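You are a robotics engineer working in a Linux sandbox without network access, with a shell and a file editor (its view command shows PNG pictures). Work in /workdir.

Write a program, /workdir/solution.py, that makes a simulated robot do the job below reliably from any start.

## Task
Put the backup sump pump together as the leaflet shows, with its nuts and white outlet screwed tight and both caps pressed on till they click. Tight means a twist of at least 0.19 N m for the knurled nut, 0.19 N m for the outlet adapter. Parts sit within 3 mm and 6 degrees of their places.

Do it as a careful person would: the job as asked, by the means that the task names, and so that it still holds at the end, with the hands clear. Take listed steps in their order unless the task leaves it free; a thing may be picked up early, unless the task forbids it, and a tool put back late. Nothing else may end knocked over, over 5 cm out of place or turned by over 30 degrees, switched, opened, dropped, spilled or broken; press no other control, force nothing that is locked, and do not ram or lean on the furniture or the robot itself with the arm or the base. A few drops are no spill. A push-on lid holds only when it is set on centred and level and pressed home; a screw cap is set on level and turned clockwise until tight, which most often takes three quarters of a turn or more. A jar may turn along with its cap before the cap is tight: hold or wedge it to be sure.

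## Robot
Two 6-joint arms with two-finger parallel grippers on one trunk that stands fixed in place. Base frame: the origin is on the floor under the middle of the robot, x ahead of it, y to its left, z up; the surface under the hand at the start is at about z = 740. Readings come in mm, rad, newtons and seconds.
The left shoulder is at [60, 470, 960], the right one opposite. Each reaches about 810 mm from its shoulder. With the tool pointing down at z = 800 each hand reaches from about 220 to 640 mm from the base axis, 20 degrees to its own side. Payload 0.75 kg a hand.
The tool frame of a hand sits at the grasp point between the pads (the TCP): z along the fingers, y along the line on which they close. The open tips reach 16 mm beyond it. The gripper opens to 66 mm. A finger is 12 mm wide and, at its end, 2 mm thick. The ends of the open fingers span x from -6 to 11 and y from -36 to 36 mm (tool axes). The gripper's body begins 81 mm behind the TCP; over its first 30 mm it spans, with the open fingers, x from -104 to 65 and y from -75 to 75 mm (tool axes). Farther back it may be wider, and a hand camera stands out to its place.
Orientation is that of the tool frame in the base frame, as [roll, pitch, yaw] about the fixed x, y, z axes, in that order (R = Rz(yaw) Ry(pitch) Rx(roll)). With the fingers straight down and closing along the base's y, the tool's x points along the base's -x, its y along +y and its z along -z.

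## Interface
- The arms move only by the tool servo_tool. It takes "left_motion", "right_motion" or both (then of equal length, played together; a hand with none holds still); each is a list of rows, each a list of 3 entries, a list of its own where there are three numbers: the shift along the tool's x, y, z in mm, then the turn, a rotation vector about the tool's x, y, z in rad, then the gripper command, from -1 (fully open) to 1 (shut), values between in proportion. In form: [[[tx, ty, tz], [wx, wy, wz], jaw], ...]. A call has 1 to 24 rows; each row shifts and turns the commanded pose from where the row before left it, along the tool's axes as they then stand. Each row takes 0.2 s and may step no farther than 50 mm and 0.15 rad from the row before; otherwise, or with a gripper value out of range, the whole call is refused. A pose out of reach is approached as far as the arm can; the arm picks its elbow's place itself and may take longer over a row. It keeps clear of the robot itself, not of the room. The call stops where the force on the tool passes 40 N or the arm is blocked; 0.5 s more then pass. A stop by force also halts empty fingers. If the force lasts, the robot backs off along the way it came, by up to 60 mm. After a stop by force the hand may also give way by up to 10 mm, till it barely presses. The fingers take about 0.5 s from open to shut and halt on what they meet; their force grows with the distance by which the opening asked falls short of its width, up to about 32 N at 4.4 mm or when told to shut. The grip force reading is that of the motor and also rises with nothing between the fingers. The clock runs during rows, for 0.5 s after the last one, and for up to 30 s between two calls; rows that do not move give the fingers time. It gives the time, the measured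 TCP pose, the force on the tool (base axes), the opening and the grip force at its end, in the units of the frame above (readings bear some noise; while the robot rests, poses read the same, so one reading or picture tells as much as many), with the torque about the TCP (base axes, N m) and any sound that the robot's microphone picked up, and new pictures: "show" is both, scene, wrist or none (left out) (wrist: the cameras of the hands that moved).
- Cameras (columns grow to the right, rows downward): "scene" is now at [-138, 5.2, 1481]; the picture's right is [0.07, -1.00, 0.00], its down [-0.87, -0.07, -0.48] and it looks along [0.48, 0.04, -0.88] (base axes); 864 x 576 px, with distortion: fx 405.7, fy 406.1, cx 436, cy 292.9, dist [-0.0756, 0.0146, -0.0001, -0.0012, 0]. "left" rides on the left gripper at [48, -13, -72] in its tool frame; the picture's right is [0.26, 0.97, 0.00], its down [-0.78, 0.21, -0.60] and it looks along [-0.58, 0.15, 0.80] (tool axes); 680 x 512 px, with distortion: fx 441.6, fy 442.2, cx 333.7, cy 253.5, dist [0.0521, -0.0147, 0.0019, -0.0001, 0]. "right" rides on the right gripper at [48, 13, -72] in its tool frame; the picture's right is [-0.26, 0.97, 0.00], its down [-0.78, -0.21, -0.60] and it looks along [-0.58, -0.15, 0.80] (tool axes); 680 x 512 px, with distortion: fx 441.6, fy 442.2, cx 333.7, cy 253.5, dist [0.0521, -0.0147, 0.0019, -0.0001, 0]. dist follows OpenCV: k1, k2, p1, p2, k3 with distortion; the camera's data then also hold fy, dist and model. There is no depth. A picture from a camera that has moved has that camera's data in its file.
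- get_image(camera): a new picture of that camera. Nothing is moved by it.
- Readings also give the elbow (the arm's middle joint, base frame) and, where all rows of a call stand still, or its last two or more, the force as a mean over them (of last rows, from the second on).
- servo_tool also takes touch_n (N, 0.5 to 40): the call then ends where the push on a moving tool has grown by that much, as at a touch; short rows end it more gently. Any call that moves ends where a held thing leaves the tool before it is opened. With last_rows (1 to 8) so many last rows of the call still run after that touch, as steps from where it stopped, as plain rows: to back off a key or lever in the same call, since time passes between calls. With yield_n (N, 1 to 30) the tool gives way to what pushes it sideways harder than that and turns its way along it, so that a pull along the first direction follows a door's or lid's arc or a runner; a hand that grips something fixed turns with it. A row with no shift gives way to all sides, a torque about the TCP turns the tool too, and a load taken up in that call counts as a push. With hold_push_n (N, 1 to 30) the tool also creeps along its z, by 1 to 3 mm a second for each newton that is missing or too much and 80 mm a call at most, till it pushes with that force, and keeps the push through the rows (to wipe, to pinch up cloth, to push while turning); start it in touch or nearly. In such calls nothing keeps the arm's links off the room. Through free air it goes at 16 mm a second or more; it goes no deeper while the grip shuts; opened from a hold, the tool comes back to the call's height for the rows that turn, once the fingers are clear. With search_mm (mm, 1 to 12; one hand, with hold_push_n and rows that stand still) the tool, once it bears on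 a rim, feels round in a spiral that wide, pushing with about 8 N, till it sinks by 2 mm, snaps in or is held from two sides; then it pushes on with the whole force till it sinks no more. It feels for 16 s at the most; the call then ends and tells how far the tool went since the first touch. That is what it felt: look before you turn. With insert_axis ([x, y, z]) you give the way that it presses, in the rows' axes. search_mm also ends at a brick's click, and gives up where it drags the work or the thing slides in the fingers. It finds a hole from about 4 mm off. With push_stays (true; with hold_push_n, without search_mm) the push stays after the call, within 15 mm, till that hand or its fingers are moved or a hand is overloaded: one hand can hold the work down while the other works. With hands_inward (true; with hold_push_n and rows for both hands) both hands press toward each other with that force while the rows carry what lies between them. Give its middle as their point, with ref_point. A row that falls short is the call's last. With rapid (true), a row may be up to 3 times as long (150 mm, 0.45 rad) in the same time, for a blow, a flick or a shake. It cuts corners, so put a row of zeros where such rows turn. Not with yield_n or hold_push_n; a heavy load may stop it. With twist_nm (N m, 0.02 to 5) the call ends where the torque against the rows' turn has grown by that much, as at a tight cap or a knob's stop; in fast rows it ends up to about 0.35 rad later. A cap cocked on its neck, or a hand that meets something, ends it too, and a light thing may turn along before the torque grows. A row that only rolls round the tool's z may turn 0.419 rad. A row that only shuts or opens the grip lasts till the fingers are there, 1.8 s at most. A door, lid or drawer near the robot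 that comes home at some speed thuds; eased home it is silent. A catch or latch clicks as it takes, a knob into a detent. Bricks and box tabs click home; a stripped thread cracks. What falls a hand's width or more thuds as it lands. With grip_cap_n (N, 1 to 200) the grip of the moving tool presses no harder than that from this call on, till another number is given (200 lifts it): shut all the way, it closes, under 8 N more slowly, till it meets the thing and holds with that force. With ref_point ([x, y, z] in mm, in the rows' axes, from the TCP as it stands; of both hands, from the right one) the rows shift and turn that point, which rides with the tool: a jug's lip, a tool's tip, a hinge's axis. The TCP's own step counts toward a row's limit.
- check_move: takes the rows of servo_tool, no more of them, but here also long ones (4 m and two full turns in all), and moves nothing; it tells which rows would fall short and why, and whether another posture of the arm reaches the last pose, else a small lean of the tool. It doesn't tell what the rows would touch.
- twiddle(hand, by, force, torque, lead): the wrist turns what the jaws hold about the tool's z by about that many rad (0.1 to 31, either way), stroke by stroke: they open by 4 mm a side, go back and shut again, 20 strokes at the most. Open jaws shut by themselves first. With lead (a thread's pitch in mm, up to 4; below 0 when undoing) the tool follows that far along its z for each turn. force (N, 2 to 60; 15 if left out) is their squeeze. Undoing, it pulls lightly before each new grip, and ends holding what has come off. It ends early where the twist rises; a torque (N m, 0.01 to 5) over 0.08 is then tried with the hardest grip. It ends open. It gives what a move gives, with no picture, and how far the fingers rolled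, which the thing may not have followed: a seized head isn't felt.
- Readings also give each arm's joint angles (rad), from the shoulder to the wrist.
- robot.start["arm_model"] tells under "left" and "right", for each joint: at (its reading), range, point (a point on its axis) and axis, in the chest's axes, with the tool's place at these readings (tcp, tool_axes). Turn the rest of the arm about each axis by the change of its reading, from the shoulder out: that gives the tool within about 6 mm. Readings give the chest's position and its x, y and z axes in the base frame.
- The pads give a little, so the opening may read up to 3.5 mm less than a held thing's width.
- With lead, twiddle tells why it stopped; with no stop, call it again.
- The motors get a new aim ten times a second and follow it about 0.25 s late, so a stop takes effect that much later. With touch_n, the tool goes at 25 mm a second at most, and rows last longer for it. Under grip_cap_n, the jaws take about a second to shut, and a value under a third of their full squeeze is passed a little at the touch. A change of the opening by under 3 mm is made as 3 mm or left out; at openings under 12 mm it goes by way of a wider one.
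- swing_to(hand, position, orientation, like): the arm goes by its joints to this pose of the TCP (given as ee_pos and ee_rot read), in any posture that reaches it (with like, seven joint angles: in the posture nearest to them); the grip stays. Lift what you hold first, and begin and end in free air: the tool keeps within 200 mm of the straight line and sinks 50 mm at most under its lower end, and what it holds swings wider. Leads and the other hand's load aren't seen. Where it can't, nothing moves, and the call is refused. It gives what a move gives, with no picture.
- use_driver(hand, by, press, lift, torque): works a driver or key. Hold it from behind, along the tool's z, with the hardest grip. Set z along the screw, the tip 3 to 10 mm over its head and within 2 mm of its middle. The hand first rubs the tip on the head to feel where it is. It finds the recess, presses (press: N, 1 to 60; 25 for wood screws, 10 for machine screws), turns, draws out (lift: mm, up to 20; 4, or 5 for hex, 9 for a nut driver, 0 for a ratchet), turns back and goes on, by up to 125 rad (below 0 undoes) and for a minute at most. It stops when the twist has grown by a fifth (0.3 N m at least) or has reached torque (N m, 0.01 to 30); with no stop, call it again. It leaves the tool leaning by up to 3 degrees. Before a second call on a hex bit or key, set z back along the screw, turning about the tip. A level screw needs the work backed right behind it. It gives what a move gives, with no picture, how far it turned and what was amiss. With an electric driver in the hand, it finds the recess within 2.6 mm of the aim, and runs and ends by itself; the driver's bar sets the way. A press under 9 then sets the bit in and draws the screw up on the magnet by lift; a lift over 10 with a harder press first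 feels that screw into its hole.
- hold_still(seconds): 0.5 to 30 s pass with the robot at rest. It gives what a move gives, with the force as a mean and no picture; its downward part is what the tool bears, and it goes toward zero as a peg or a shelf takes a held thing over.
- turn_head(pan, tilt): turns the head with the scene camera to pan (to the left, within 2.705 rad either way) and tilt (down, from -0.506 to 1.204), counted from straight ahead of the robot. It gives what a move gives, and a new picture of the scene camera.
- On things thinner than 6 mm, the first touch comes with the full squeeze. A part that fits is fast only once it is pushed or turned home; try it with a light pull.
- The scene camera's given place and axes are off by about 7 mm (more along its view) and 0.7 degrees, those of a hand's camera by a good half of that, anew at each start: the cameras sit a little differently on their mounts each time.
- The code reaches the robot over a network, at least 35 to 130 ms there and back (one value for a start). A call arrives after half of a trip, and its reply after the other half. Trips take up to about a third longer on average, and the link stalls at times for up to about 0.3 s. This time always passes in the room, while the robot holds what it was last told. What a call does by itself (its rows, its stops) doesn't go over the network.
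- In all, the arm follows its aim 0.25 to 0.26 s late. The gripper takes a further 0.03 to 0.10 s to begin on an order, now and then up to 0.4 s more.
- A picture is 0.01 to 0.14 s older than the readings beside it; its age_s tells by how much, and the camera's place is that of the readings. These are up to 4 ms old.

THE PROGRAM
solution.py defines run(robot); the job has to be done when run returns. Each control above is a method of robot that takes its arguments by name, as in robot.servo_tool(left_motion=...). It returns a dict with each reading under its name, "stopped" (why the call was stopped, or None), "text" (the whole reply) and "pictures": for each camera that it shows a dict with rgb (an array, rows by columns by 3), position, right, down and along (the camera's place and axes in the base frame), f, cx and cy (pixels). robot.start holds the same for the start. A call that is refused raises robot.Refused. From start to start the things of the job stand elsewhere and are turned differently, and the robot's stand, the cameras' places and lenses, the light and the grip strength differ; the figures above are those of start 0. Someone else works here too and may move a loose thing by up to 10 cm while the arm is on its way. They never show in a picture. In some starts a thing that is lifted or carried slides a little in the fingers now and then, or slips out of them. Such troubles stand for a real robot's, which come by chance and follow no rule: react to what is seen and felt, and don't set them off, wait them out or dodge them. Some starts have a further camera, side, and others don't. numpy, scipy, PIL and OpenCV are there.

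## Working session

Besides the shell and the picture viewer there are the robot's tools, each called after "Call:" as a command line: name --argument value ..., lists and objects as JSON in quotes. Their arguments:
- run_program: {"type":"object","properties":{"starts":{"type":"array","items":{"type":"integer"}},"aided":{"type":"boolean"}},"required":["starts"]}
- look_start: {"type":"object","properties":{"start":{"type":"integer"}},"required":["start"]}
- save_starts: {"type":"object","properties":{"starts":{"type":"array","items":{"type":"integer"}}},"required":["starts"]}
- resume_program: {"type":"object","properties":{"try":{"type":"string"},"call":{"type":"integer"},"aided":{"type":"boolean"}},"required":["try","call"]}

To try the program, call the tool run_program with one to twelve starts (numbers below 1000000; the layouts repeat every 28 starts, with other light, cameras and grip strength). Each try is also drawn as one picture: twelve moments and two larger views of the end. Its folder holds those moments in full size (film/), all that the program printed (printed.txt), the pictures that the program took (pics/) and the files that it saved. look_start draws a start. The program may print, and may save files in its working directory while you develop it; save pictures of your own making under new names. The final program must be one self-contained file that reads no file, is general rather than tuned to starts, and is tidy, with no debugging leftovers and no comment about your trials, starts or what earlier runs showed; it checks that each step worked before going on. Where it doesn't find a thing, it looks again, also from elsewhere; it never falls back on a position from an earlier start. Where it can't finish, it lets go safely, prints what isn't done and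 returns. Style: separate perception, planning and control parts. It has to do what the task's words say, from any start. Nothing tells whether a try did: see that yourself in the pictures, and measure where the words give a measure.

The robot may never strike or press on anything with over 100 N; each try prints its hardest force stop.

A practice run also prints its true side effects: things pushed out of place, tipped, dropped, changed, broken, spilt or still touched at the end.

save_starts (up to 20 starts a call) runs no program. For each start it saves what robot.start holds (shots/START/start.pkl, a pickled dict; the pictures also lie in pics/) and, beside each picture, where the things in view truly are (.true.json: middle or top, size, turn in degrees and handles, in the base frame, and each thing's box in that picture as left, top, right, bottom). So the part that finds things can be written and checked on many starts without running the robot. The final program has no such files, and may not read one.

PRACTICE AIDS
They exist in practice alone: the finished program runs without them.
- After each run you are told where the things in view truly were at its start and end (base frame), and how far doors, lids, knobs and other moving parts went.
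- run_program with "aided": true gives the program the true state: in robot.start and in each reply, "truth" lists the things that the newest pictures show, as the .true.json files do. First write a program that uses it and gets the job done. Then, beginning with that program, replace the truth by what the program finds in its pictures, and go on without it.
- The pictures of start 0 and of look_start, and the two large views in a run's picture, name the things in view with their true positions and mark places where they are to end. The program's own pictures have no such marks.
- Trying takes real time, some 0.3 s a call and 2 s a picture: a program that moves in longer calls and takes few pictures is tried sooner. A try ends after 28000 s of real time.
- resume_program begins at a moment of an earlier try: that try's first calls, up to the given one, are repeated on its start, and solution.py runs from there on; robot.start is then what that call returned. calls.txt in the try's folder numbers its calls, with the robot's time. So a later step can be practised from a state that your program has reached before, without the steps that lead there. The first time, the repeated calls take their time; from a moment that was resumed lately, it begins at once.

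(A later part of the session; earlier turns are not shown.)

Call:
run_program --starts '[32,46,49,23,52,25,54,55,14]' --aided true

```text
start 32: the program ran to its end; ended at 1603 s after 677 calls; force stops 1, the hardest at 40 N; side effects: none; picture: runs/049_start32/film.png
truly, at the start (base frame, mm): pump housing middle [546.0, 133.0, 782.0], turned -91.0 degrees; impeller shaft middle [590.0, -95.0, 782.0], turned -90.0 degrees; impeller middle [361.0, 546.0, 766.0], turned -116.0 degrees; seal ring middle [379.0, 369.0, 755.0], turned -91.0 degrees; pump motor middle [544.0, 380.0, 776.0], turned -144.0 degrees; check poppet middle [508.0, -261.0, 759.0], turned -114.0 degrees; riser pipe middle [484.0, -323.0, 780.0], turned 91.0 degrees; float rod middle [590.0, -215.0, 811.0], turned -90.0 degrees; float bumper middle [419.0, -300.0, 747.0], turned 42.0 degrees; float middle [475.0, -139.0, 765.0], turned 33.0 degrees; knurled nut middle [521.0, -60.0, 748.0], turned 144.0 degrees; knurled nut middle [395.0, -102.0, 748.0], turned 51.0 degrees; knurled nut middle [340.0, -163.0, 748.0], turned 113.0 degrees; terminal cap middle [590.0, 579.0, 750.0], turned -77.0 degrees; outlet adapter middle [407.0, 109.0, 763.0], turned 17.0 degrees; float stop middle [448.0, -76.0, 749.0], turned -57.0 degrees
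truly, at the end (base frame, mm): pump housing middle [483.0, 168.0, 782.0], turned -93.0 degrees; impeller shaft middle [483.0, 174.0, 784.0], turned 117.0 degrees; impeller middle [484.0, 174.0, 791.0], turned -177.0 degrees; seal ring middle [483.0, 175.0, 789.0], turned -86.0 degrees; pump motor middle [494.0, 174.0, 828.0], turned -93.0 degrees; check poppet middle [477.0, 57.0, 795.0], turned -5.0 degrees; riser pipe middle [477.0, 57.0, 855.0], turned -145.0 degrees; float rod middle [490.0, 290.0, 815.0], turned -132.0 degrees; float bumper middle [490.0, 290.0, 777.0], turned -5.0 degrees; float middle [490.0, 290.0, 809.0], turned 97.0 degrees; knurled nut middle [448.0, 121.0, 820.0], turned -94.0 degrees; knurled nut middle [547.0, 170.0, 820.0], turned -75.0 degrees; knurled nut middle [455.0, 231.0, 820.0], turned 51.0 degrees; terminal cap middle [484.0, 174.0, 864.0], turned -118.0 degrees; outlet adapter middle [477.0, 56.0, 814.0], turned -10.0 degrees; float stop middle [490.0, 290.0, 882.0], turned 16.0 degrees

start 46: the program ran to its end; ended at 1537 s after 675 calls; force stops 0; side effects: none; picture: runs/049_start46/film.png
truly, at the start (base frame, mm): pump housing middle [503.0, 89.0, 782.0], turned -87.0 degrees; impeller shaft middle [590.0, -95.0, 782.0], turned -90.0 degrees; impeller middle [692.0, 542.0, 766.0], turned -80.0 degrees; seal ring middle [376.0, 385.0, 755.0], turned -92.0 degrees; pump motor middle [541.0, 353.0, 776.0], turned -56.0 degrees; check poppet middle [379.0, 36.0, 759.0], turned 55.0 degrees; riser pipe middle [406.0, -235.0, 780.0], turned -16.0 degrees; float rod middle [590.0, -215.0, 811.0], turned -90.0 degrees; float bumper middle [386.0, 152.0, 747.0], turned -59.0 degrees;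 float middle [712.0, -217.0, 765.0], turned 100.0 degrees; knurled nut middle [620.0, 167.0, 748.0], turned -62.0 degrees; knurled nut middle [351.0, 201.0, 748.0], turned 142.0 degrees; knurled nut middle [487.0, -206.0, 748.0], turned -20.0 degrees; terminal cap middle [557.0, 496.0, 750.0], turned -36.0 degrees; outlet adapter middle [534.0, -300.0, 763.0], turned 175.0 degrees; float stop middle [319.0, 55.0, 749.0], turned -128.0 degrees
truly, at the end (base frame, mm): pump housing middle [444.0, 158.0, 782.0], turned -83.0 degrees; seal ring middle [443.0, 165.0, 789.0], turned -76.0 degrees; pump motor middle [453.0, 165.0, 828.0], turned -83.0 degrees; riser pipe middle [458.0, 47.0, 855.0], turned 165.0 degrees; float rod middle [428.0, 279.0, 815.0], turned -31.0 degrees; float middle [428.0, 279.0, 809.0], turned -125.0 degrees; knurled nut middle [404.0, 215.0, 820.0], turned -138.0 degrees; knurled nut middle [507.0, 172.0, 820.0], turned 119.0 degrees; knurled nut middle [419.0, 105.0, 820.0], turned 103.0 degrees; terminal cap middle [443.0, 164.0, 864.0], turned -86.0 degrees; outlet adapter middle [458.0, 47.0, 814.0], turned 144.0 degrees; float stop middle [428.0, 279.0, 882.0], turned -106.0 degrees; utility light switch middle [550.0, -546.0, 1204.0], turned to 50.0 degrees (shut 0.0, open 50.0)
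truly, parts that move: utility light switch turns from 0 (shut) to 50 (open) degrees: 50 at the start, 50 to 50 on the way, 50 at the end

start 49: the program ran to its end; ended at 1747 s after 745 calls; force stops 1, the hardest at 40 N; side effects: none; picture: runs/049_start49/film.png
truly, at the start (base frame, mm): pump housing middle [603.0, 99.0, 782.0], turned -88.0 degrees; impeller shaft middle [640.0, -145.0, 782.0], turned -90.0 degrees; impeller middle [519.0, 466.0, 766.0], turned 180.0 degrees; seal ring middle [455.0, 336.0, 750.0], turned -85.0 degrees; pump motor middle [605.0, 325.0, 776.0], turned -90.0 degrees; check poppet middle [462.0, -377.0, 759.0], turned -124.0 degrees; riser pipe middle [504.0, -232.0, 780.0], turned -11.0 degrees; float rod middle [640.0, -265.0, 811.0], turned -90.0 degrees; float bumper middle [382.0, -147.0, 747.0], turned -157.0 degrees; float middle [597.0, -345.0, 765.0], turned -17.0 degrees; knurled nut middle [371.0, 2.0, 748.0], turned -161.0 degrees; knurled nut middle [551.0, -89.0, 748.0], turned -19.0 degrees; knurled nut middle [364.0, 94.0, 748.0], turned -61.0 degrees; terminal cap middle [672.0, 492.0, 750.0], turned -74.0 degrees; outlet adapter middle [711.0, -352.0, 763.0], turned 178.0 degrees; float stop middle [495.0, -137.0, 749.0], turned 105.0 degrees
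truly, at the end (base frame, mm): pump housing middle [407.0, 158.0, 782.0], turned -69.0 degrees; impeller shaft middle [405.0, 163.0, 784.0], turned -35.0 degrees; impeller middle [405.0, 163.0, 791.0], turned -143.0 degrees; seal ring middle [405.0, 165.0, 789.0], turned -93.0 degrees; pump motor middle [415.0, 168.0, 828.0], turned -69.0 degrees; check poppet middle [447.0, 53.0, 795.0], turned -162.0 degrees; riser pipe middle [447.0, 54.0, 855.0], turned 107.0 degrees; float rod middle [365.0, 272.0, 815.0], turned 52.0 degrees; float bumper middle [365.0, 272.0, 777.0], turned 109.0 degrees; float middle [364.0, 272.0, 809.0], turned 49.0 degrees; knurled nut middle [356.0, 204.0, 820.0], turned -167.0 degrees; knurled nut middle [395.0, 101.0, 820.0], turned -60.0 degrees; knurled nut middle [465.0, 186.0, 820.0], turned -99.0 degrees; terminal cap middle [406.0, 164.0, 864.0], turned -120.0 degrees; outlet adapter middle [447.0, 53.0, 814.0], turned -139.0 degrees; float stop middle [365.0, 272.0, 882.0], turned 149.0 degrees

start 23: the program ran to its end; ended at 1453 s after 625 calls; force stops 0; side effects: none; picture: runs/049_start23/film.png
truly, at the start (base frame, mm): pump housing middle [518.0, 140.0, 782.0], turned -93.0 degrees; impeller shaft middle [590.0, -95.0, 782.0], turned -90.0 degrees; impeller middle [359.0, 535.0, 766.0], turned -116.0 degrees; seal ring middle [381.0, 417.0, 755.0], turned -90.0 degrees; pump motor middle [548.0, 427.0, 776.0], turned -12.0 degrees; check poppet middle [394.0, 40.0, 759.0], turned 158.0 degrees; riser pipe middle [400.0, -43.0, 780.0], turned 26.0 degrees; float rod middle [590.0, -215.0, 811.0], turned -90.0 degrees; float bumper middle [405.0, 228.0, 747.0], turned 110.0 degrees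; float middle [637.0, -343.0, 765.0], turned -7.0 degrees; knurled nut middle [352.0, 282.0, 748.0], turned 12.0 degrees; knurled nut middle [345.0, 84.0, 748.0], turned -15.0 degrees; knurled nut middle [496.0, -265.0, 748.0], turned -41.0 degrees; terminal cap middle [526.0, 587.0, 750.0], turned -44.0 degrees; outlet adapter middle [358.0, -181.0, 763.0], turned 9.0 degrees; float stop middle [558.0, -40.0, 749.0], turned -14.0 degrees
truly, at the end (base frame, mm): pump housing middle [467.0, 172.0, 782.0], turned -86.0 degrees; seal ring middle [466.0, 179.0, 789.0], turned 176.0 degrees; pump motor middle [477.0, 179.0, 828.0], turned -86.0 degrees; riser pipe middle [474.0, 60.0, 855.0], turned 37.0 degrees; float rod middle [459.0, 294.0, 815.0], turned 42.0 degrees; float middle [459.0, 294.0, 809.0], turned 65.0 degrees; knurled nut middle [431.0, 231.0, 820.0], turned 5.0 degrees; knurled nut middle [530.0, 182.0, 820.0], turned -31.0 degrees; knurled nut middle [438.0, 121.0, 820.0], turned 70.0 degrees; terminal cap middle [467.0, 178.0, 864.0], turned -107.0 degrees; outlet adapter middle [474.0, 60.0, 814.0], turned -142.0 degrees; float stop middle [459.0, 294.0, 882.0], turned 88.0 degrees

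start 52: the program ran to its end; ended at 1447 s after 619 calls; force stops 0; side effects: none; picture: runs/049_start52/film.png
truly, at the start (base frame, mm): pump housing middle [455.0, 93.0, 782.0], turned 7.0 degrees; impeller shaft middle [590.0, -195.0, 782.0], turned -90.0 degrees; impeller middle [707.0, 415.0, 766.0], turned -91.0 degrees; seal ring middle [403.0, 285.0, 750.0], turned -86.0 degrees; pump motor middle [546.0, 273.0, 776.0], turned -88.0 degrees; check poppet middle [640.0, 47.0, 759.0], turned -159.0 degrees; riser pipe middle [456.0, -200.0, 780.0], turned -74.0 degrees; float rod middle [590.0, -315.0, 811.0], turned -90.0 degrees; float bumper middle [400.0, -44.0, 747.0], turned 74.0 degrees; float middle [462.0, -289.0, 765.0], turned 36.0 degrees; knurled nut middle [635.0, -44.0, 748.0], turned -73.0 degrees; knurled nut middle [293.0, -99.0, 748.0], turned 144.0 degrees; knurled nut middle [341.0, -199.0, 748.0], turned -150.0 degrees; terminal cap middle [404.0, 533.0, 750.0], turned -84.0 degrees; outlet adapter middle [495.0, -118.0, 763.0], turned -50.0 degrees; float stop middle [653.0, -215.0, 749.0], turned -86.0 degrees
truly, at the end (base frame, mm): pump housing middle [415.0, 137.0, 782.0], turned 5.0 degrees; impeller shaft middle [409.0, 136.0, 784.0], turned -17.0 degrees; impeller middle [409.0, 136.0, 790.0], turned -77.0 degrees; seal ring middle [410.0, 136.0, 789.0], turned -111.0 degrees; pump motor middle [409.0, 146.0, 828.0], turned 5.0 degrees; check poppet middle [527.0, 147.0, 795.0], turned 109.0 degrees; riser pipe middle [527.0, 147.0, 855.0], turned -24.0 degrees; float rod middle [294.0, 125.0, 815.0], turned -40.0 degrees; float bumper middle [294.0, 125.0, 777.0], turned 132.0 degrees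; float middle [294.0, 125.0, 809.0], turned 148.0 degrees; knurled nut middle [468.0, 110.0, 820.0], turned -30.0 degrees; knurled nut middle [403.0, 200.0, 820.0], turned 127.0 degrees; knurled nut middle [357.0, 99.0, 820.0], turned -46.0 degrees; terminal cap middle [410.0, 136.0, 864.0], turned -142.0 degrees; outlet adapter middle [527.0, 147.0, 814.0], turned 54.0 degrees; float stop middle [294.0, 125.0, 882.0], turned -5.0 degrees

start 25: the program ran to its end; ended at 2467 s after 951 calls; force stops 0; side effects: none; picture: runs/049_start25/film.png
truly, at the start (base frame, mm): pump housing middle [484.0, 43.0, 782.0], turned -89.0 degrees; impeller shaft middle [590.0, -195.0, 782.0], turned -90.0 degrees; impeller middle [450.0, 462.0, 766.0], turned 132.0 degrees; seal ring middle [375.0, 285.0, 755.0], turned -90.0 degrees; pump motor middle [555.0, 282.0, 776.0], turned -163.0 degrees; check poppet middle [326.0, -121.0, 759.0], turned 50.0 degrees; riser pipe middle [464.0, -343.0, 780.0], turned 166.0 degrees; float rod middle [590.0, -315.0, 811.0], turned -90.0 degrees; float bumper middle [602.0, -49.0, 747.0], turned 65.0 degrees; float middle [744.0, -295.0, 765.0], turned 73.0 degrees; knurled nut middle [352.0, 26.0, 748.0], turned -81.0 degrees; knurled nut middle [379.0, -256.0, 748.0], turned -86.0 degrees; knurled nut middle [348.0, 130.0, 748.0], turned -151.0 degrees; terminal cap middle [555.0, 435.0, 750.0], turned -68.0 degrees; outlet adapter middle [448.0, -209.0, 763.0], turned -14.0 degrees; float stop middle [487.0, -134.0, 749.0], turned 9.0 degrees
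truly, at the end (base frame, mm): pump housing middle [405.0, 73.0, 782.0], turned -71.0 degrees; seal ring middle [402.0, 79.0, 789.0], turned -146.0 degrees; pump motor middle [412.0, 82.0, 828.0], turned -71.0 degrees; riser pipe middle [441.0, -33.0, 855.0], turned -92.0 degrees; float rod middle [467.0, 239.0, 763.0], turned 117.0 degrees; float bumper middle [432.0, 222.0, 762.0], turned 116.0 degrees; float middle [462.0, 236.0, 764.0], turned -64.0 degrees; knurled nut middle [463.0, 99.0, 820.0], turned -87.0 degrees; knurled nut middle [391.0, 15.0, 820.0], turned -162.0 degrees; knurled nut middle [354.0, 120.0, 820.0], turned -149.0 degrees; terminal cap middle [402.0, 79.0, 864.0], turned -105.0 degrees; outlet adapter middle [442.0, -33.0, 814.0], turned -40.0 degrees
given up not found: stop

start 54: the program ran to its end; ended at 724 s after 213 calls; force stops 1, the hardest at 40 N; side effects: none; picture: runs/049_start54/film.png
truly, at the start (base frame, mm): pump housing middle [582.0, 32.0, 782.0], turned -98.0 degrees; impeller shaft middle [640.0, -195.0, 782.0], turned -90.0 degrees; impeller middle [553.0, 476.0, 766.0], turned 4.0 degrees; seal ring middle [387.0, 221.0, 749.0], turned -90.0 degrees; pump motor middle [737.0, 327.0, 776.0], turned -80.0 degrees; check poppet middle [735.0, -330.0, 759.0], turned 63.0 degrees; riser pipe middle [443.0, -118.0, 780.0], turned 107.0 degrees; float rod middle [640.0, -315.0, 811.0], turned -90.0 degrees; float bumper middle [697.0, -242.0, 747.0], turned 140.0 degrees; float middle [521.0, -410.0, 765.0], turned -83.0 degrees; knurled nut middle [457.0, 378.0, 748.0], turned 112.0 degrees; knurled nut middle [441.0, 77.0, 748.0], turned -49.0 degrees; knurled nut middle [366.0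, 15.0, 748.0], turned 94.0 degrees; terminal cap middle [548.0, 327.0, 750.0], turned 154.0 degrees; outlet adapter middle [404.0, -260.0, 763.0], turned -160.0 degrees; float stop middle [473.0, -258.0, 749.0], turned 16.0 degrees
truly, at the end (base frame, mm): pump housing middle [542.0, 56.0, 782.0], turned -90.0 degrees; impeller shaft middle [640.0, -195.0, 782.0], turned -90.0 degrees; impeller middle [553.0, 476.0, 766.0], turned 4.0 degrees; seal ring middle [387.0, 221.0, 749.0], turned -90.0 degrees; pump motor middle [737.0, 327.0, 776.0], turned -80.0 degrees; check poppet middle [735.0, -330.0, 759.0], turned 63.0 degrees; riser pipe middle [341.0, -35.0, 780.0], turned 119.0 degrees; float rod middle [640.0, -315.0, 811.0], turned -90.0 degrees; float bumper middle [697.0, -242.0, 747.0], turned 140.0 degrees; float middle [521.0, -410.0, 765.0], turned -83.0 degrees; knurled nut middle [457.0, 378.0, 748.0], turned 112.0 degrees; knurled nut middle [325.0, 37.0, 748.0], turned -65.0 degrees; knurled nut middle [366.0, 15.0, 748.0], turned 94.0 degrees; terminal cap middle [548.0, 327.0, 750.0], turned 154.0 degrees; outlet adapter middle [404.0, -260.0, 763.0], turned -160.0 degrees; float stop middle [473.0, -258.0, 749.0], turned 16.0 degrees
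given up the riser is not seen where it should be

start 55: the program ran to its end; ended at 1696 s after 695 calls; force stops 0; side effects: none; picture: runs/049_start55/film.png
truly, at the start (base frame, mm): pump housing middle [485.0, 154.0, 782.0], turned -91.0 degrees; impeller shaft middle [590.0, -45.0, 782.0], turned -90.0 degrees; impeller middle [452.0, 618.0, 766.0], turned 74.0 degrees; seal ring middle [375.0, 435.0, 755.0], turned -90.0 degrees; pump motor middle [567.0, 460.0, 776.0], turned -155.0 degrees; check poppet middle [297.0, -12.0, 759.0], turned 78.0 degrees; riser pipe middle [433.0, -117.0, 780.0], turned -180.0 degrees; float rod middle [590.0, -165.0, 811.0], turned -90.0 degrees; float bumper middle [503.0, -39.0, 747.0], turned 45.0 degrees; float middle [409.0, -224.0, 765.0], turned -168.0 degrees; knurled nut middle [620.0, 214.0, 748.0], turned 157.0 degrees; knurled nut middle [298.0, 185.0, 748.0], turned -49.0 degrees; knurled nut middle [304.0, -96.0, 748.0], turned -34.0 degrees; terminal cap middle [683.0, 599.0, 750.0], turned -143.0 degrees; outlet adapter middle [313.0, 109.0, 763.0], turned -68.0 degrees; float stop middle [343.0, -188.0, 749.0], turned 166.0 degrees
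truly, at the end (base frame, mm): pump housing middle [459.0, 169.0, 782.0], turned -87.0 degrees; impeller shaft middle [458.0, 176.0, 784.0], turned 171.0 degrees; impeller middle [458.0, 176.0, 790.0], turned 83.0 degrees; seal ring middle [459.0, 176.0, 789.0], turned -80.0 degrees; pump motor middle [468.0, 176.0, 828.0], turned -88.0 degrees; check poppet middle [464.0, 57.0, 795.0], turned -37.0 degrees; riser pipe middle [464.0, 58.0, 855.0], turned 138.0 degrees; float rod middle [453.0, 291.0, 815.0], turned -48.0 degrees; float bumper middle [453.0, 291.0, 777.0], turned 70.0 degrees; float middle [454.0, 291.0, 809.0], turned -84.0 degrees; knurled nut middle [429.0, 119.0, 820.0], turned 54.0 degrees; knurled nut middle [522.0, 178.0, 820.0], turned -81.0 degrees; knurled nut middle [424.0, 229.0, 820.0], turned -39.0 degrees; terminal cap middle [458.0, 176.0, 864.0], turned 151.0 degrees; outlet adapter middle [463.0, 58.0, 814.0], turned -99.0 degrees; float stop middle [453.0, 291.0, 882.0], turned -131.0 degrees

start 14: the program ran to its end; ended at 1508 s after 633 calls; force stops 1, the hardest at 40 N; side effects: none; picture: runs/049_start14/film.png
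truly, at the start (base frame, mm): pump housing middle [523.0, 22.0, 782.0], turned -89.0 degrees; impeller shaft middle [590.0, -195.0, 782.0], turned -90.0 degrees; impeller middle [341.0, 457.0, 766.0], turned 100.0 degrees; seal ring middle [375.0, 285.0, 755.0], turned -90.0 degrees; pump motor middle [553.0, 249.0, 776.0], turned -2.0 degrees; check poppet middle [642.0, -71.0, 759.0], turned -102.0 degrees; riser pipe middle [709.0, -248.0, 780.0], turned 135.0 degrees; float rod middle [590.0, -315.0, 811.0], turned -90.0 degrees; float bumper middle [308.0, 100.0, 747.0], turned 4.0 degrees; float middle [661.0, -355.0, 765.0], turned -168.0 degrees; knurled nut middle [332.0, -34.0, 748.0], turned 121.0 degrees; knurled nut middle [526.0, -270.0, 748.0], turned 148.0 degrees; knurled nut middle [311.0, -135.0, 748.0], turned -83.0 degrees; terminal cap middle [625.0, 437.0, 750.0], turned -139.0 degrees; outlet adapter middle [441.0, -287.0, 763.0], turned 40.0 degrees; float stop middle [515.0, -191.0, 749.0], turned 116.0 degrees
truly, at the end (base frame, mm): pump housing middle [419.0, 81.0, 782.0], turned -73.0 degrees; impeller shaft middle [417.0, 87.0, 784.0], turned -80.0 degrees; impeller middle [417.0, 87.0, 790.0], turned 45.0 degrees; seal ring middle [418.0, 87.0, 789.0], turned -75.0 degrees; pump motor middle [428.0, 89.0, 828.0], turned -73.0 degrees; riser pipe middle [452.0, -27.0, 855.0], turned 139.0 degrees; float rod middle [384.0, 197.0, 815.0], turned -112.0 degrees; float bumper middle [384.0, 197.0, 777.0], turned -175.0 degrees; float middle [384.0, 197.0, 809.0], turned 36.0 degrees; knurled nut middle [479.0, 105.0, 820.0], turned -29.0 degrees; knurled nut middle [403.0, 24.0, 820.0], turned -162.0 degrees; knurled nut middle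 [371.0, 130.0, 820.0], turned 14.0 degrees; terminal cap middle [418.0, 86.0, 864.0], turned 171.0 degrees; outlet adapter middle [452.0, -27.0, 814.0], turned 4.0 degrees; float stop middle [384.0, 197.0, 882.0], turned -129.0 degrees; utility light switch middle [550.0, -646.0, 1204.0], turned to 50.0 degrees (shut 0.0, open 50.0)
truly, parts that move: utility light switch turns from 0 (shut) to 50 (open) degrees: 50 at the start, 50 to 50 on the way, 50 at the end
```

```bash
cd /workdir/dev; cat lg; for s in 32 46 49 23 52 25 54 55 14; do echo "--- $s"; W=150 ./lg 049_start$s | grep -E "SETBACK|HEARD|GIVEN|lost" | head -40; done
```

```text
#!/bin/bash
# lg [run] : log without the per-fit lines
d=$(ls -d /workdir/runs/${1:-}* | tail -1); grep -v -E '^ *[0-9.]* {7,}' $d/log.txt | cut -c1-${W:-230}
--- 32
 307.4 lost bumper
 332.2 SETBACK the impeller is not seen where it should be
 340.9 lost impeller
1246.8 SETBACK the right arm was stopped on its way
1554.6   HEARD heard: snap
1590.4   HEARD heard: snap
--- 46
1335.0 SETBACK the bumper is not on its seat
1353.9 lost bumper
1489.5   HEARD heard: snap
1525.0   HEARD heard: snap
--- 49
 406.0 SETBACK the ring is not on its seat
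 430.5 lost ring
1400.2 SETBACK the bumper is not seen where it should be
1446.5 SETBACK the bumper is not seen where it should be
1642.6   HEARD heard: snap
1735.7   HEARD heard: snap
--- 23
1350.4   HEARD heard: snap
1439.7   HEARD heard: snap
--- 52
1378.5   HEARD heard: snap
1430.5   HEARD heard: snap
--- 25
 303.1 SETBACK the impeller is not seen where it should be
 310.9 lost impeller
1278.5 SETBACK the rod is not in the hand
1523.4 SETBACK the bumper is not on its seat
1549.5 SETBACK the bumper is not seen where it should be
1585.0 SETBACK the fingers did not get the bumper
1606.8 lost bumper
1791.2   HEARD heard: snap
1862.2 SETBACK the stop is not seen where it should be
1882.2 lost stop
2028.8 SETBACK the stop is not seen where it should be
2049.8 lost stop
2193.8   HEARD heard: thud
2193.8 SETBACK the stop is not seen where it should be
2204.3 lost stop
2461.8 GIVEN UP not found: stop
--- 54
  86.8 lost shaft
 319.0 SETBACK the riser is not seen where it should be
 378.9 SETBACK the riser is not seen where it should be
 440.4 SETBACK the riser is not seen where it should be
 505.5 SETBACK the riser is not seen where it should be
 572.3 SETBACK the riser is not seen where it should be
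 638.4 SETBACK the riser is not seen where it should be
 703.3 SETBACK the riser is not seen where it should be
 703.3 GIVEN UP the riser is not seen where it should be
--- 55
 669.9 SETBACK the nut is not seen where it should be
 686.5 lost nut
 719.4 lost poppet
1598.2   HEARD heard: snap
1682.5   HEARD heard: snap
--- 14
1405.2   HEARD heard: snap
1493.9   HEARD heard: snap
```

View /workdir/runs/049_start25/film.png

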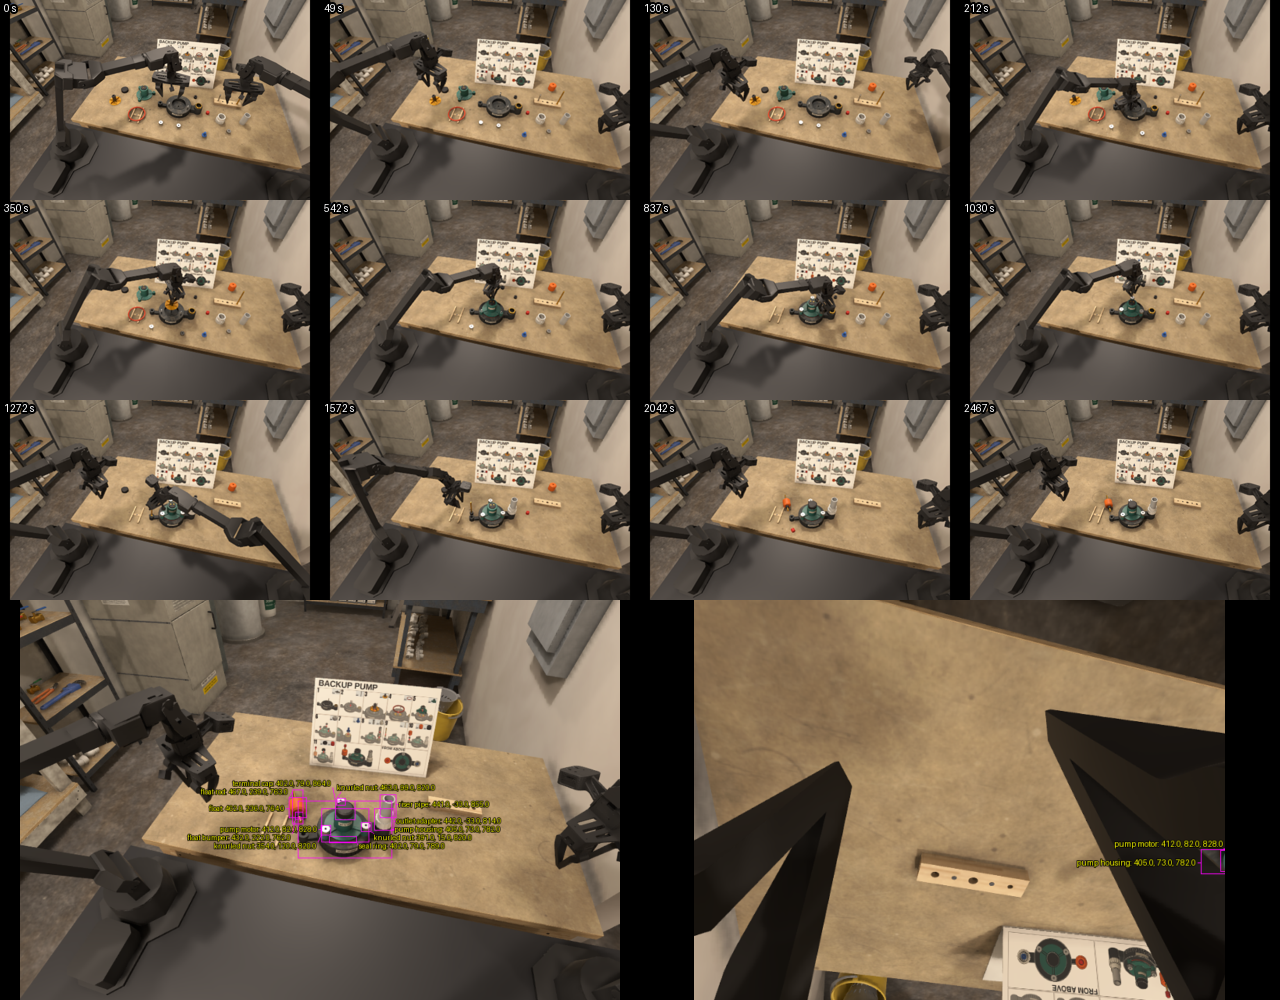

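```bash
cd /workdir/dev; W=210 ./lg 049_start25 | grep -v '? ' | awk '$1>1215 && $1<1720' | cut -c1-210 | head -190
```

```text
1216.9     pic 192 right seen motor nut riser housing adapter | miss
1216.9   rests [-0.3 -0.  -0. ] tilt 0.1
1216.9    TRUE riser pipe in housing [117.9   0.4  75. ] foot [815.0, 895.0] tilt 0 yaw -104.0
1216.9    TRUE outlet adapter in housing [117.9   0.4  50. ] foot [790.0, 837.0] tilt 0 yaw -52.0
1218.4 [real 1745] CHECKPOINT fit riser call 528 1218.4_3771_-351
1218.4 [real 1745] ===== rod
1218.4 leg rod right goal 9.54 goal [0.  7.5] lean 54.0
1227.1     pic 193 right seen motor rod stop ring housing adapter | miss
1229.1     pic 194 right seen motor rod stop housing adapter | miss
1229.1   settle [-0.8  0.5  0.7]
1231.3     pic 195 right seen bumper motor rod stop housing adapter | miss
1231.3   settle [1.4 0.8 3. ]
1232.6   settle [ 1.8  1.1 -0.2]
1233.4   settle [-0.3  0.6 -3.4]
1235.2   shut rod 7.0 32.9
1237.0     pic 196 right seen motor rod riser ring housing adapter | miss
1237.0   in hand [-1.3 -0.  -0.9  0.7  0.  -0.6]
1249.7     pic 197 right seen cap rod | miss
1251.4     pic 198 right seen cap rod | miss
1251.4   at [-5.2  0.9 42. ] tilt 1.48 [0. 0.]
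1253.0   REGAINED rod
1253.0     pic 199 right seen cap | miss
1253.0   at [-7.9  3.8 39.1] tilt 2.53 [0. 0.]
1253.0   settle [ 2.7  8.3 14.1]
1254.2   settle [ 2.5  5.2 13.8]
1255.2   settle [ 2.6  4.9 13.5]
1258.5     pic 200 right seen cap rod | miss
1258.5   lowered [-9.3  7.3 38. ] tilt 2.81 [-2.1, -5.6, 8.7]
1258.5    TRUE pump housing in housing [0. 0. 0.] foot [740.0, 824.0] tilt 0 yaw -83.0
1258.5    TRUE float rod in housing [-119.8    1.3   30.5] foot [770.0, 905.0] tilt 2 yaw -131.0
1259.6     pic 201 right seen cap rod | miss
1259.6   at [ 0.3  0.9 37.4] tilt 0.74 [0. 0.]
1261.0     pic 202 right seen cap rod | miss
1261.0   at [-2.9  2.5 37.5] tilt 2.96 [0. 0.]
1261.0   settle [ 2.1  3.1 12.6]
1262.3   settle [-1.2 -3.9  2.6]
1263.3   settle [-4.3 -9.7 -0.4]
1265.8     pic 203 right seen cap rod | miss
1265.8   lowered [-4.   3.  19.2] tilt 5.46 [-3.8, -8.4, 5.5]
1265.8    TRUE pump housing in housing [-0. -0.  0.] foot [740.0, 824.0] tilt 0 yaw -82.0
1265.8    TRUE float rod in housing [-113.2   -0.4   11.5] foot [752.0, 887.0] tilt 3 yaw -132.0
1267.4     pic 204 right seen cap rod | miss
1267.4   at [  9.3 -38.5  18.9] tilt 1.5 [2. 0.]
1269.2     pic 205 right seen cap rod | miss
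1269.2   at [  4.4 -35.1  18.9] tilt 1.62 [2. 0.]
1269.2   settle [-34.5  -6.6  -6.2]
1270.7   settle [-39.2 -10.7  -5.8]
1271.9   settle [-39.4 -10.2  -5.7]
1275.5     pic 206 right seen cap rod | miss
1275.5   lowered [ -6.2 -29.3  19.5] tilt 7.44 [-7.0, -3.7, 1.2]
1275.5    TRUE pump housing in housing [-0.  0.  0.] foot [740.0, 824.0] tilt 0 yaw -72.0
1275.5    TRUE float rod in housing [-113.2    1.9   12.5] foot [752.0, 888.0] tilt 3 yaw -127.0
1277.7   stop stopped in row 7 (right hand): the held thing left the tool; the commanded pose is now the measured one F [-7.1, -13.8, -0.6] M [-0.1, -0.02, -0.01]
1278.5   anchor None [-0.4  0.3 -0.2  0.2  0.1 -0.5] F [7.8, 14.4, 1.1] M [-0.07, -0.01, -0.01]
1278.5 SETBACK the rod is not in the hand
1281.5 search ['rod'] left 78.14 [ 360.9  202.9 1054.7]
1282.5   anchor None [-0.1 -0.2  0.5 -0.2 -0.1 -0.1] F [2.0, 3.1, 0.1] M [-0.03, 0.05, -0.02]
1301.7   TURNS 0.24 0.21 0.29
1301.7   TURNS 0.24 0.21 0.29
1301.7   TURNS 0.24 0.21 0.29
1301.7     pic 207 left seen housing bumper riser adapter | miss motor1 nut1 nut1 nut1
1301.7 search ['rod'] left 28.35 [ 276.7  286.8 1054.7]
1312.9     pic 208 left seen housing cap adapter | miss motor2 nut2 nut2 nut2
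1312.9 search ['rod'] left 10.74 [361.5 383.3 904.2]
1324.2     pic 209 left seen bumper rod float riser housing rack adapter | miss ring1 motor3 nut3 nut2 nut3
1344.8     pic 210 right seen stop bumper housing rod rack adapter | miss ring1 motor3 nut3 nut2 nut3
1344.8   inspected rod False
1344.8 search ['rod'] left 4.21 [501.2  -8.9 904.2]
1362.9     pic 211 left seen stop riser float housing rack adapter | miss ring1 motor3 nut3 nut2 nut3
1362.9 search ['rod'] left 3.94 [341.1  54.9 947.1]
1374.0     pic 212 left seen bumper rod riser housing adapter | miss ring1 motor4 nut4 nut3 nut4
1389.9     pic 213 left seen rod | miss housing1 ring2 motor4 nut5 nut3 nut4
1389.9   inspected rod (array([371.6, 185.6, 811.1]), 0.2294395049622181, 43.43563419486013)
1389.9 [real 2020] ===== rod
1389.9 leg rod left goal 0.01 goal [0.  9.3] lean 0.0
1396.9     pic 214 left seen bumper rod | miss housing2 ring2 motor4 nut5 nut3 nut5
1399.4     pic 215 left seen bumper rod | miss housing3 ring2 motor4 nut5 nut3 nut6
1399.4   settle [0.6 0.  3.2]
1402.2     pic 216 left seen bumper rod | miss housing4 ring2 motor4 nut5 nut3 nut7
1402.2   settle [ 2.8 -1.8  1. ]
1403.8   settle [ 0.8 -1.1 -0.8]
1404.6   settle [-0.9  0.9  0. ]
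1405.6   shut rod 7.0 32.8
1407.4     pic 217 left seen rod | miss housing5 ring2 motor4 nut5 nut3 nut8
1407.4   in hand [-0.8  0.3  0.7  0.4  0.6 -0.2]
1410.5   REGAINED housing
1410.5     pic 218 left seen rod | miss ring2 motor5 nut6 nut3 nut8
1413.4     pic 219 left seen housing rod motor | miss ring2 nut7 nut3 nut8
1413.4   at [ 1.8  2.4 37.4] tilt 0.54 [0. 0.]
1415.0     pic 220 left seen rod | miss housing1 ring2 nut8 nut3 nut8
1415.0   at [ 1.2  1.3 26.7] tilt 0.22 [0. 0.]
1415.0   settle [ 1.5 -1.1  1.7]
1416.7   settle [ 1.  -0.3  0.9]
1417.4   settle [ 0.7 -0.3 -0.1]
1418.8     pic 221 left seen rod | miss housing2 ring2 nut9 nut3 nut8
1418.8   lowered [ 0.6  0.2 12.4] tilt 0.74 [1.7, -0.9, 1.8]
1418.8    TRUE pump housing in housing [-0.  0.  0.] foot [740.0, 824.0] tilt 0 yaw -71.0
1418.8    TRUE float rod in housing [-114.    20.2   24.5] foot [765.0, 900.0] tilt 1 yaw -107.0
1421.2     pic 222 left seen ring housing rod | miss nut10 nut3 nut8
1421.2   lowered [ 0.   0.1 -0.8] tilt 0.41 [2.2, -1.7, 2.7]
1421.2    TRUE pump housing in housing [-0.  0.  0.] foot [740.0, 824.0] tilt 0 yaw -71.0
1421.2    TRUE float rod in housing [-115.2   19.5   11.5] foot [752.0, 887.0] tilt 1 yaw -107.0
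1424.5     pic 223 left seen housing rod motor | miss nut11 nut3 nut8
1424.5   rests [-0.3  0.1 -0.2] tilt 0.41
1424.5    TRUE pump housing in housing [-0.  0.  0.] foot [740.0, 824.0] tilt 0 yaw -71.0
1424.5    TRUE float rod in housing [-114.9   20.5    0. ] foot [740.0, 875.0] tilt 0 yaw -107.0
1425.9 [real 2074] CHECKPOINT fit rod call 600 1425.9_1961_-3706
1425.9 [real 2074] ===== bumper
1425.9 leg bumper right bench 13.18 goal [1.6 inf] lean 34.0
1444.7     pic 224 right seen bumper | miss nut11 nut3 nut8
1446.4     pic 225 right seen bumper | miss nut11 nut3 nut8
1446.4   settle [ 2.2 -2.4  0.5]
1447.3   settle [0.4 0.8 0.2]
1448.7     pic 226 right seen bumper | miss nut11 nut3 nut8
1448.7   settle [ 3.4 -2.5 -0.3]
1449.7   settle [ 1.2 -3.1 -0.8]
1450.5   settle [0.8 0.8 1.8]
1452.3   shut bumper 20.9 33.4
1454.1     pic 227 right seen bumper | miss nut11 nut3 nut8
1454.1   in hand [-0.2 -0.   0.1 -0.1 -0.4  0.1]
1467.5   REGAINED bumper
1467.5     pic 228 right seen | miss nut11 nut3 nut8
1472.3     pic 229 right seen bumper | miss nut11 nut3 nut8
1472.3 leg bumper left goal 3.38 goal [1.6 inf] lean 27.0
1492.4     pic 230 left seen bumper | miss nut11 nut3 nut8
1493.9     pic 231 left seen bumper | miss nut11 nut3 nut8
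1493.9   settle [ 0.1 -2.2  1.8]
1495.4     pic 232 left seen bumper | miss nut11 nut3 nut8
1495.4   settle [0.4 1.9 0. ]
1496.4   settle [ 0.2  1.2 -0.1]
1497.4   shut bumper 20.9 32.7
1499.2     pic 233 left seen bumper | miss nut11 nut3 nut8
1499.2   in hand [-1.   0.   0.  -0.2 -0.5 -0.1]
1506.1     pic 234 left seen ring housing bumper motor | miss nut12 nut3 nut9
1508.4     pic 235 left seen housing bumper motor | miss nut13 nut3 nut10
1508.4   at [ -1.8   1.6 126.4] tilt 0.34 [0. 0.]
1510.6     pic 236 left seen ring housing bumper motor | miss nut13 nut3 nut11
1510.6   at [ -0.8   0.6 116.5] tilt 0.38 [0. 0.]
1510.6   settle [-0.9  0.3  0.5]
1512.0   settle [-0.6  0.8  1.1]
1512.8   settle [1.7 0.1 1.9]
1515.0     pic 237 left seen housing bumper motor | miss nut13 nut3 nut12
1515.0   lowered [ -0.2   0.8 105. ] tilt 0.49 [1.7, -1.1, 2.7]
1515.0    TRUE float rod in housing [-114.9   20.5    0. ] foot [740.0, 875.0] tilt 0 yaw -107.0
1515.0    TRUE float bumper in housing [-115.9   20.8  135. ] foot [875.0, 889.0] tilt 1 yaw -175.0
1520.1     pic 238 left seen housing rod bumper motor | miss nut14 nut3 nut12
1520.1   lowered [0.6 1.2 2.1] tilt 0.76 [-0.1, 0.0, 2.2]
1520.1    TRUE float rod in housing [-117.4   22.4    0.5] foot [740.0, 875.0] tilt 3 yaw -107.0
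1520.1    TRUE float bumper in housing [-116.5   22.1   32. ] foot [772.0, 786.0] tilt 1 yaw -165.0
1523.4   REGAINED bumper
1523.4     pic 239 left seen housing rod motor | miss nut15 nut3 nut12
1523.4   rests [-5.9 15.4  5.8] tilt 1.92
1523.4    TRUE float rod in housing [-114.9   20.5    0. ] foot [740.0, 875.0] tilt 0 yaw -107.0
1523.4    TRUE float bumper in housing [-114.9   20.5   30. ] foot [769.0, 784.0] tilt 4 yaw -167.0
1523.4 SETBACK the bumper is not on its seat
1526.4 search [] left 78.63 [265.6 456.2 904.2]
1535.5     pic 240 left seen bumper motor cap rod float housing rack | miss nut16 nut3 nut13
1535.5 search [] left 26.16 [289.  391.8 904.2]
1540.2     pic 241 left seen bumper motor rod housing rack | miss nut17 nut3 nut14 riser1
1540.2 [real 2222] ===== bumper
1540.2 leg bumper left goal 3.95 goal [2.5 inf] lean 19.0
1549.5     pic 242 left seen housing rod motor | miss nut17 nut3 nut14 riser1 bumper1
1549.5 SETBACK the bumper is not seen where it should be
1551.9 search [] left 79.13 [265.6 456.2 904.2]
1559.8     pic 243 left seen bumper motor cap rod float housing rack | miss nut18 nut3 nut15 riser1
1559.8 search [] left 26.43 [289.  391.8 904.2]
1564.4     pic 244 left seen bumper motor rod housing rack | miss nut19 nut3 nut16 riser2
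1564.4 [real 2246] ===== bumper
1564.4 leg bumper left goal 3.95 goal [2.5 inf] lean 19.0
1573.4   REGAINED bumper
1573.4     pic 245 left seen housing rod motor | miss nut19 nut3 nut16 riser2
1576.0   REGAINED bumper
1576.0     pic 246 left seen ring housing motor | miss nut20 nut3 nut16 riser2
1576.0   settle [ 1.6 -2.6  4.4]
1578.0   settle [-0.9  0.9 -0. ]
1579.4     pic 247 left seen housing rod bumper | miss ring1 motor1 nut21 nut3 nut16 riser2
1579.4   settle [2.4 1.5 1.3]
1581.3   settle [ 1.   1.2 -0.6]
1582.1   settle [0.1 0.3 0.4]
1583.1   shut bumper 0.0 24.4
1585.0 SETBACK the fingers did not get the bumper
1586.8 search [] left 78.0 [265.6 456.2 904.2]
1594.9     pic 248 left seen motor cap rod float housing rack | miss ring1 nut22 nut3 nut17 riser2 bumper1
1594.9 search [] left 24.66 [ 446.2  331.4 1039.5]
1606.8 lost bumper
1606.8     pic 249 left seen bumper motor rod stop housing | miss ring1 nut23 nut4 nut18 adapter1 riser2
1627.3     pic 250 right seen housing bumper nut | miss ring1 motor1 nut23 nut4 adapter2 riser3
1627.3   inspected bumper False
1627.3 search ['bumper'] left 8.92 [ 331.7  108.7 1041.8]
1648.8     pic 251 left seen bumper motor cap rod housing | miss ring1 nut24 nut4 nut1 adapter2 riser3
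```

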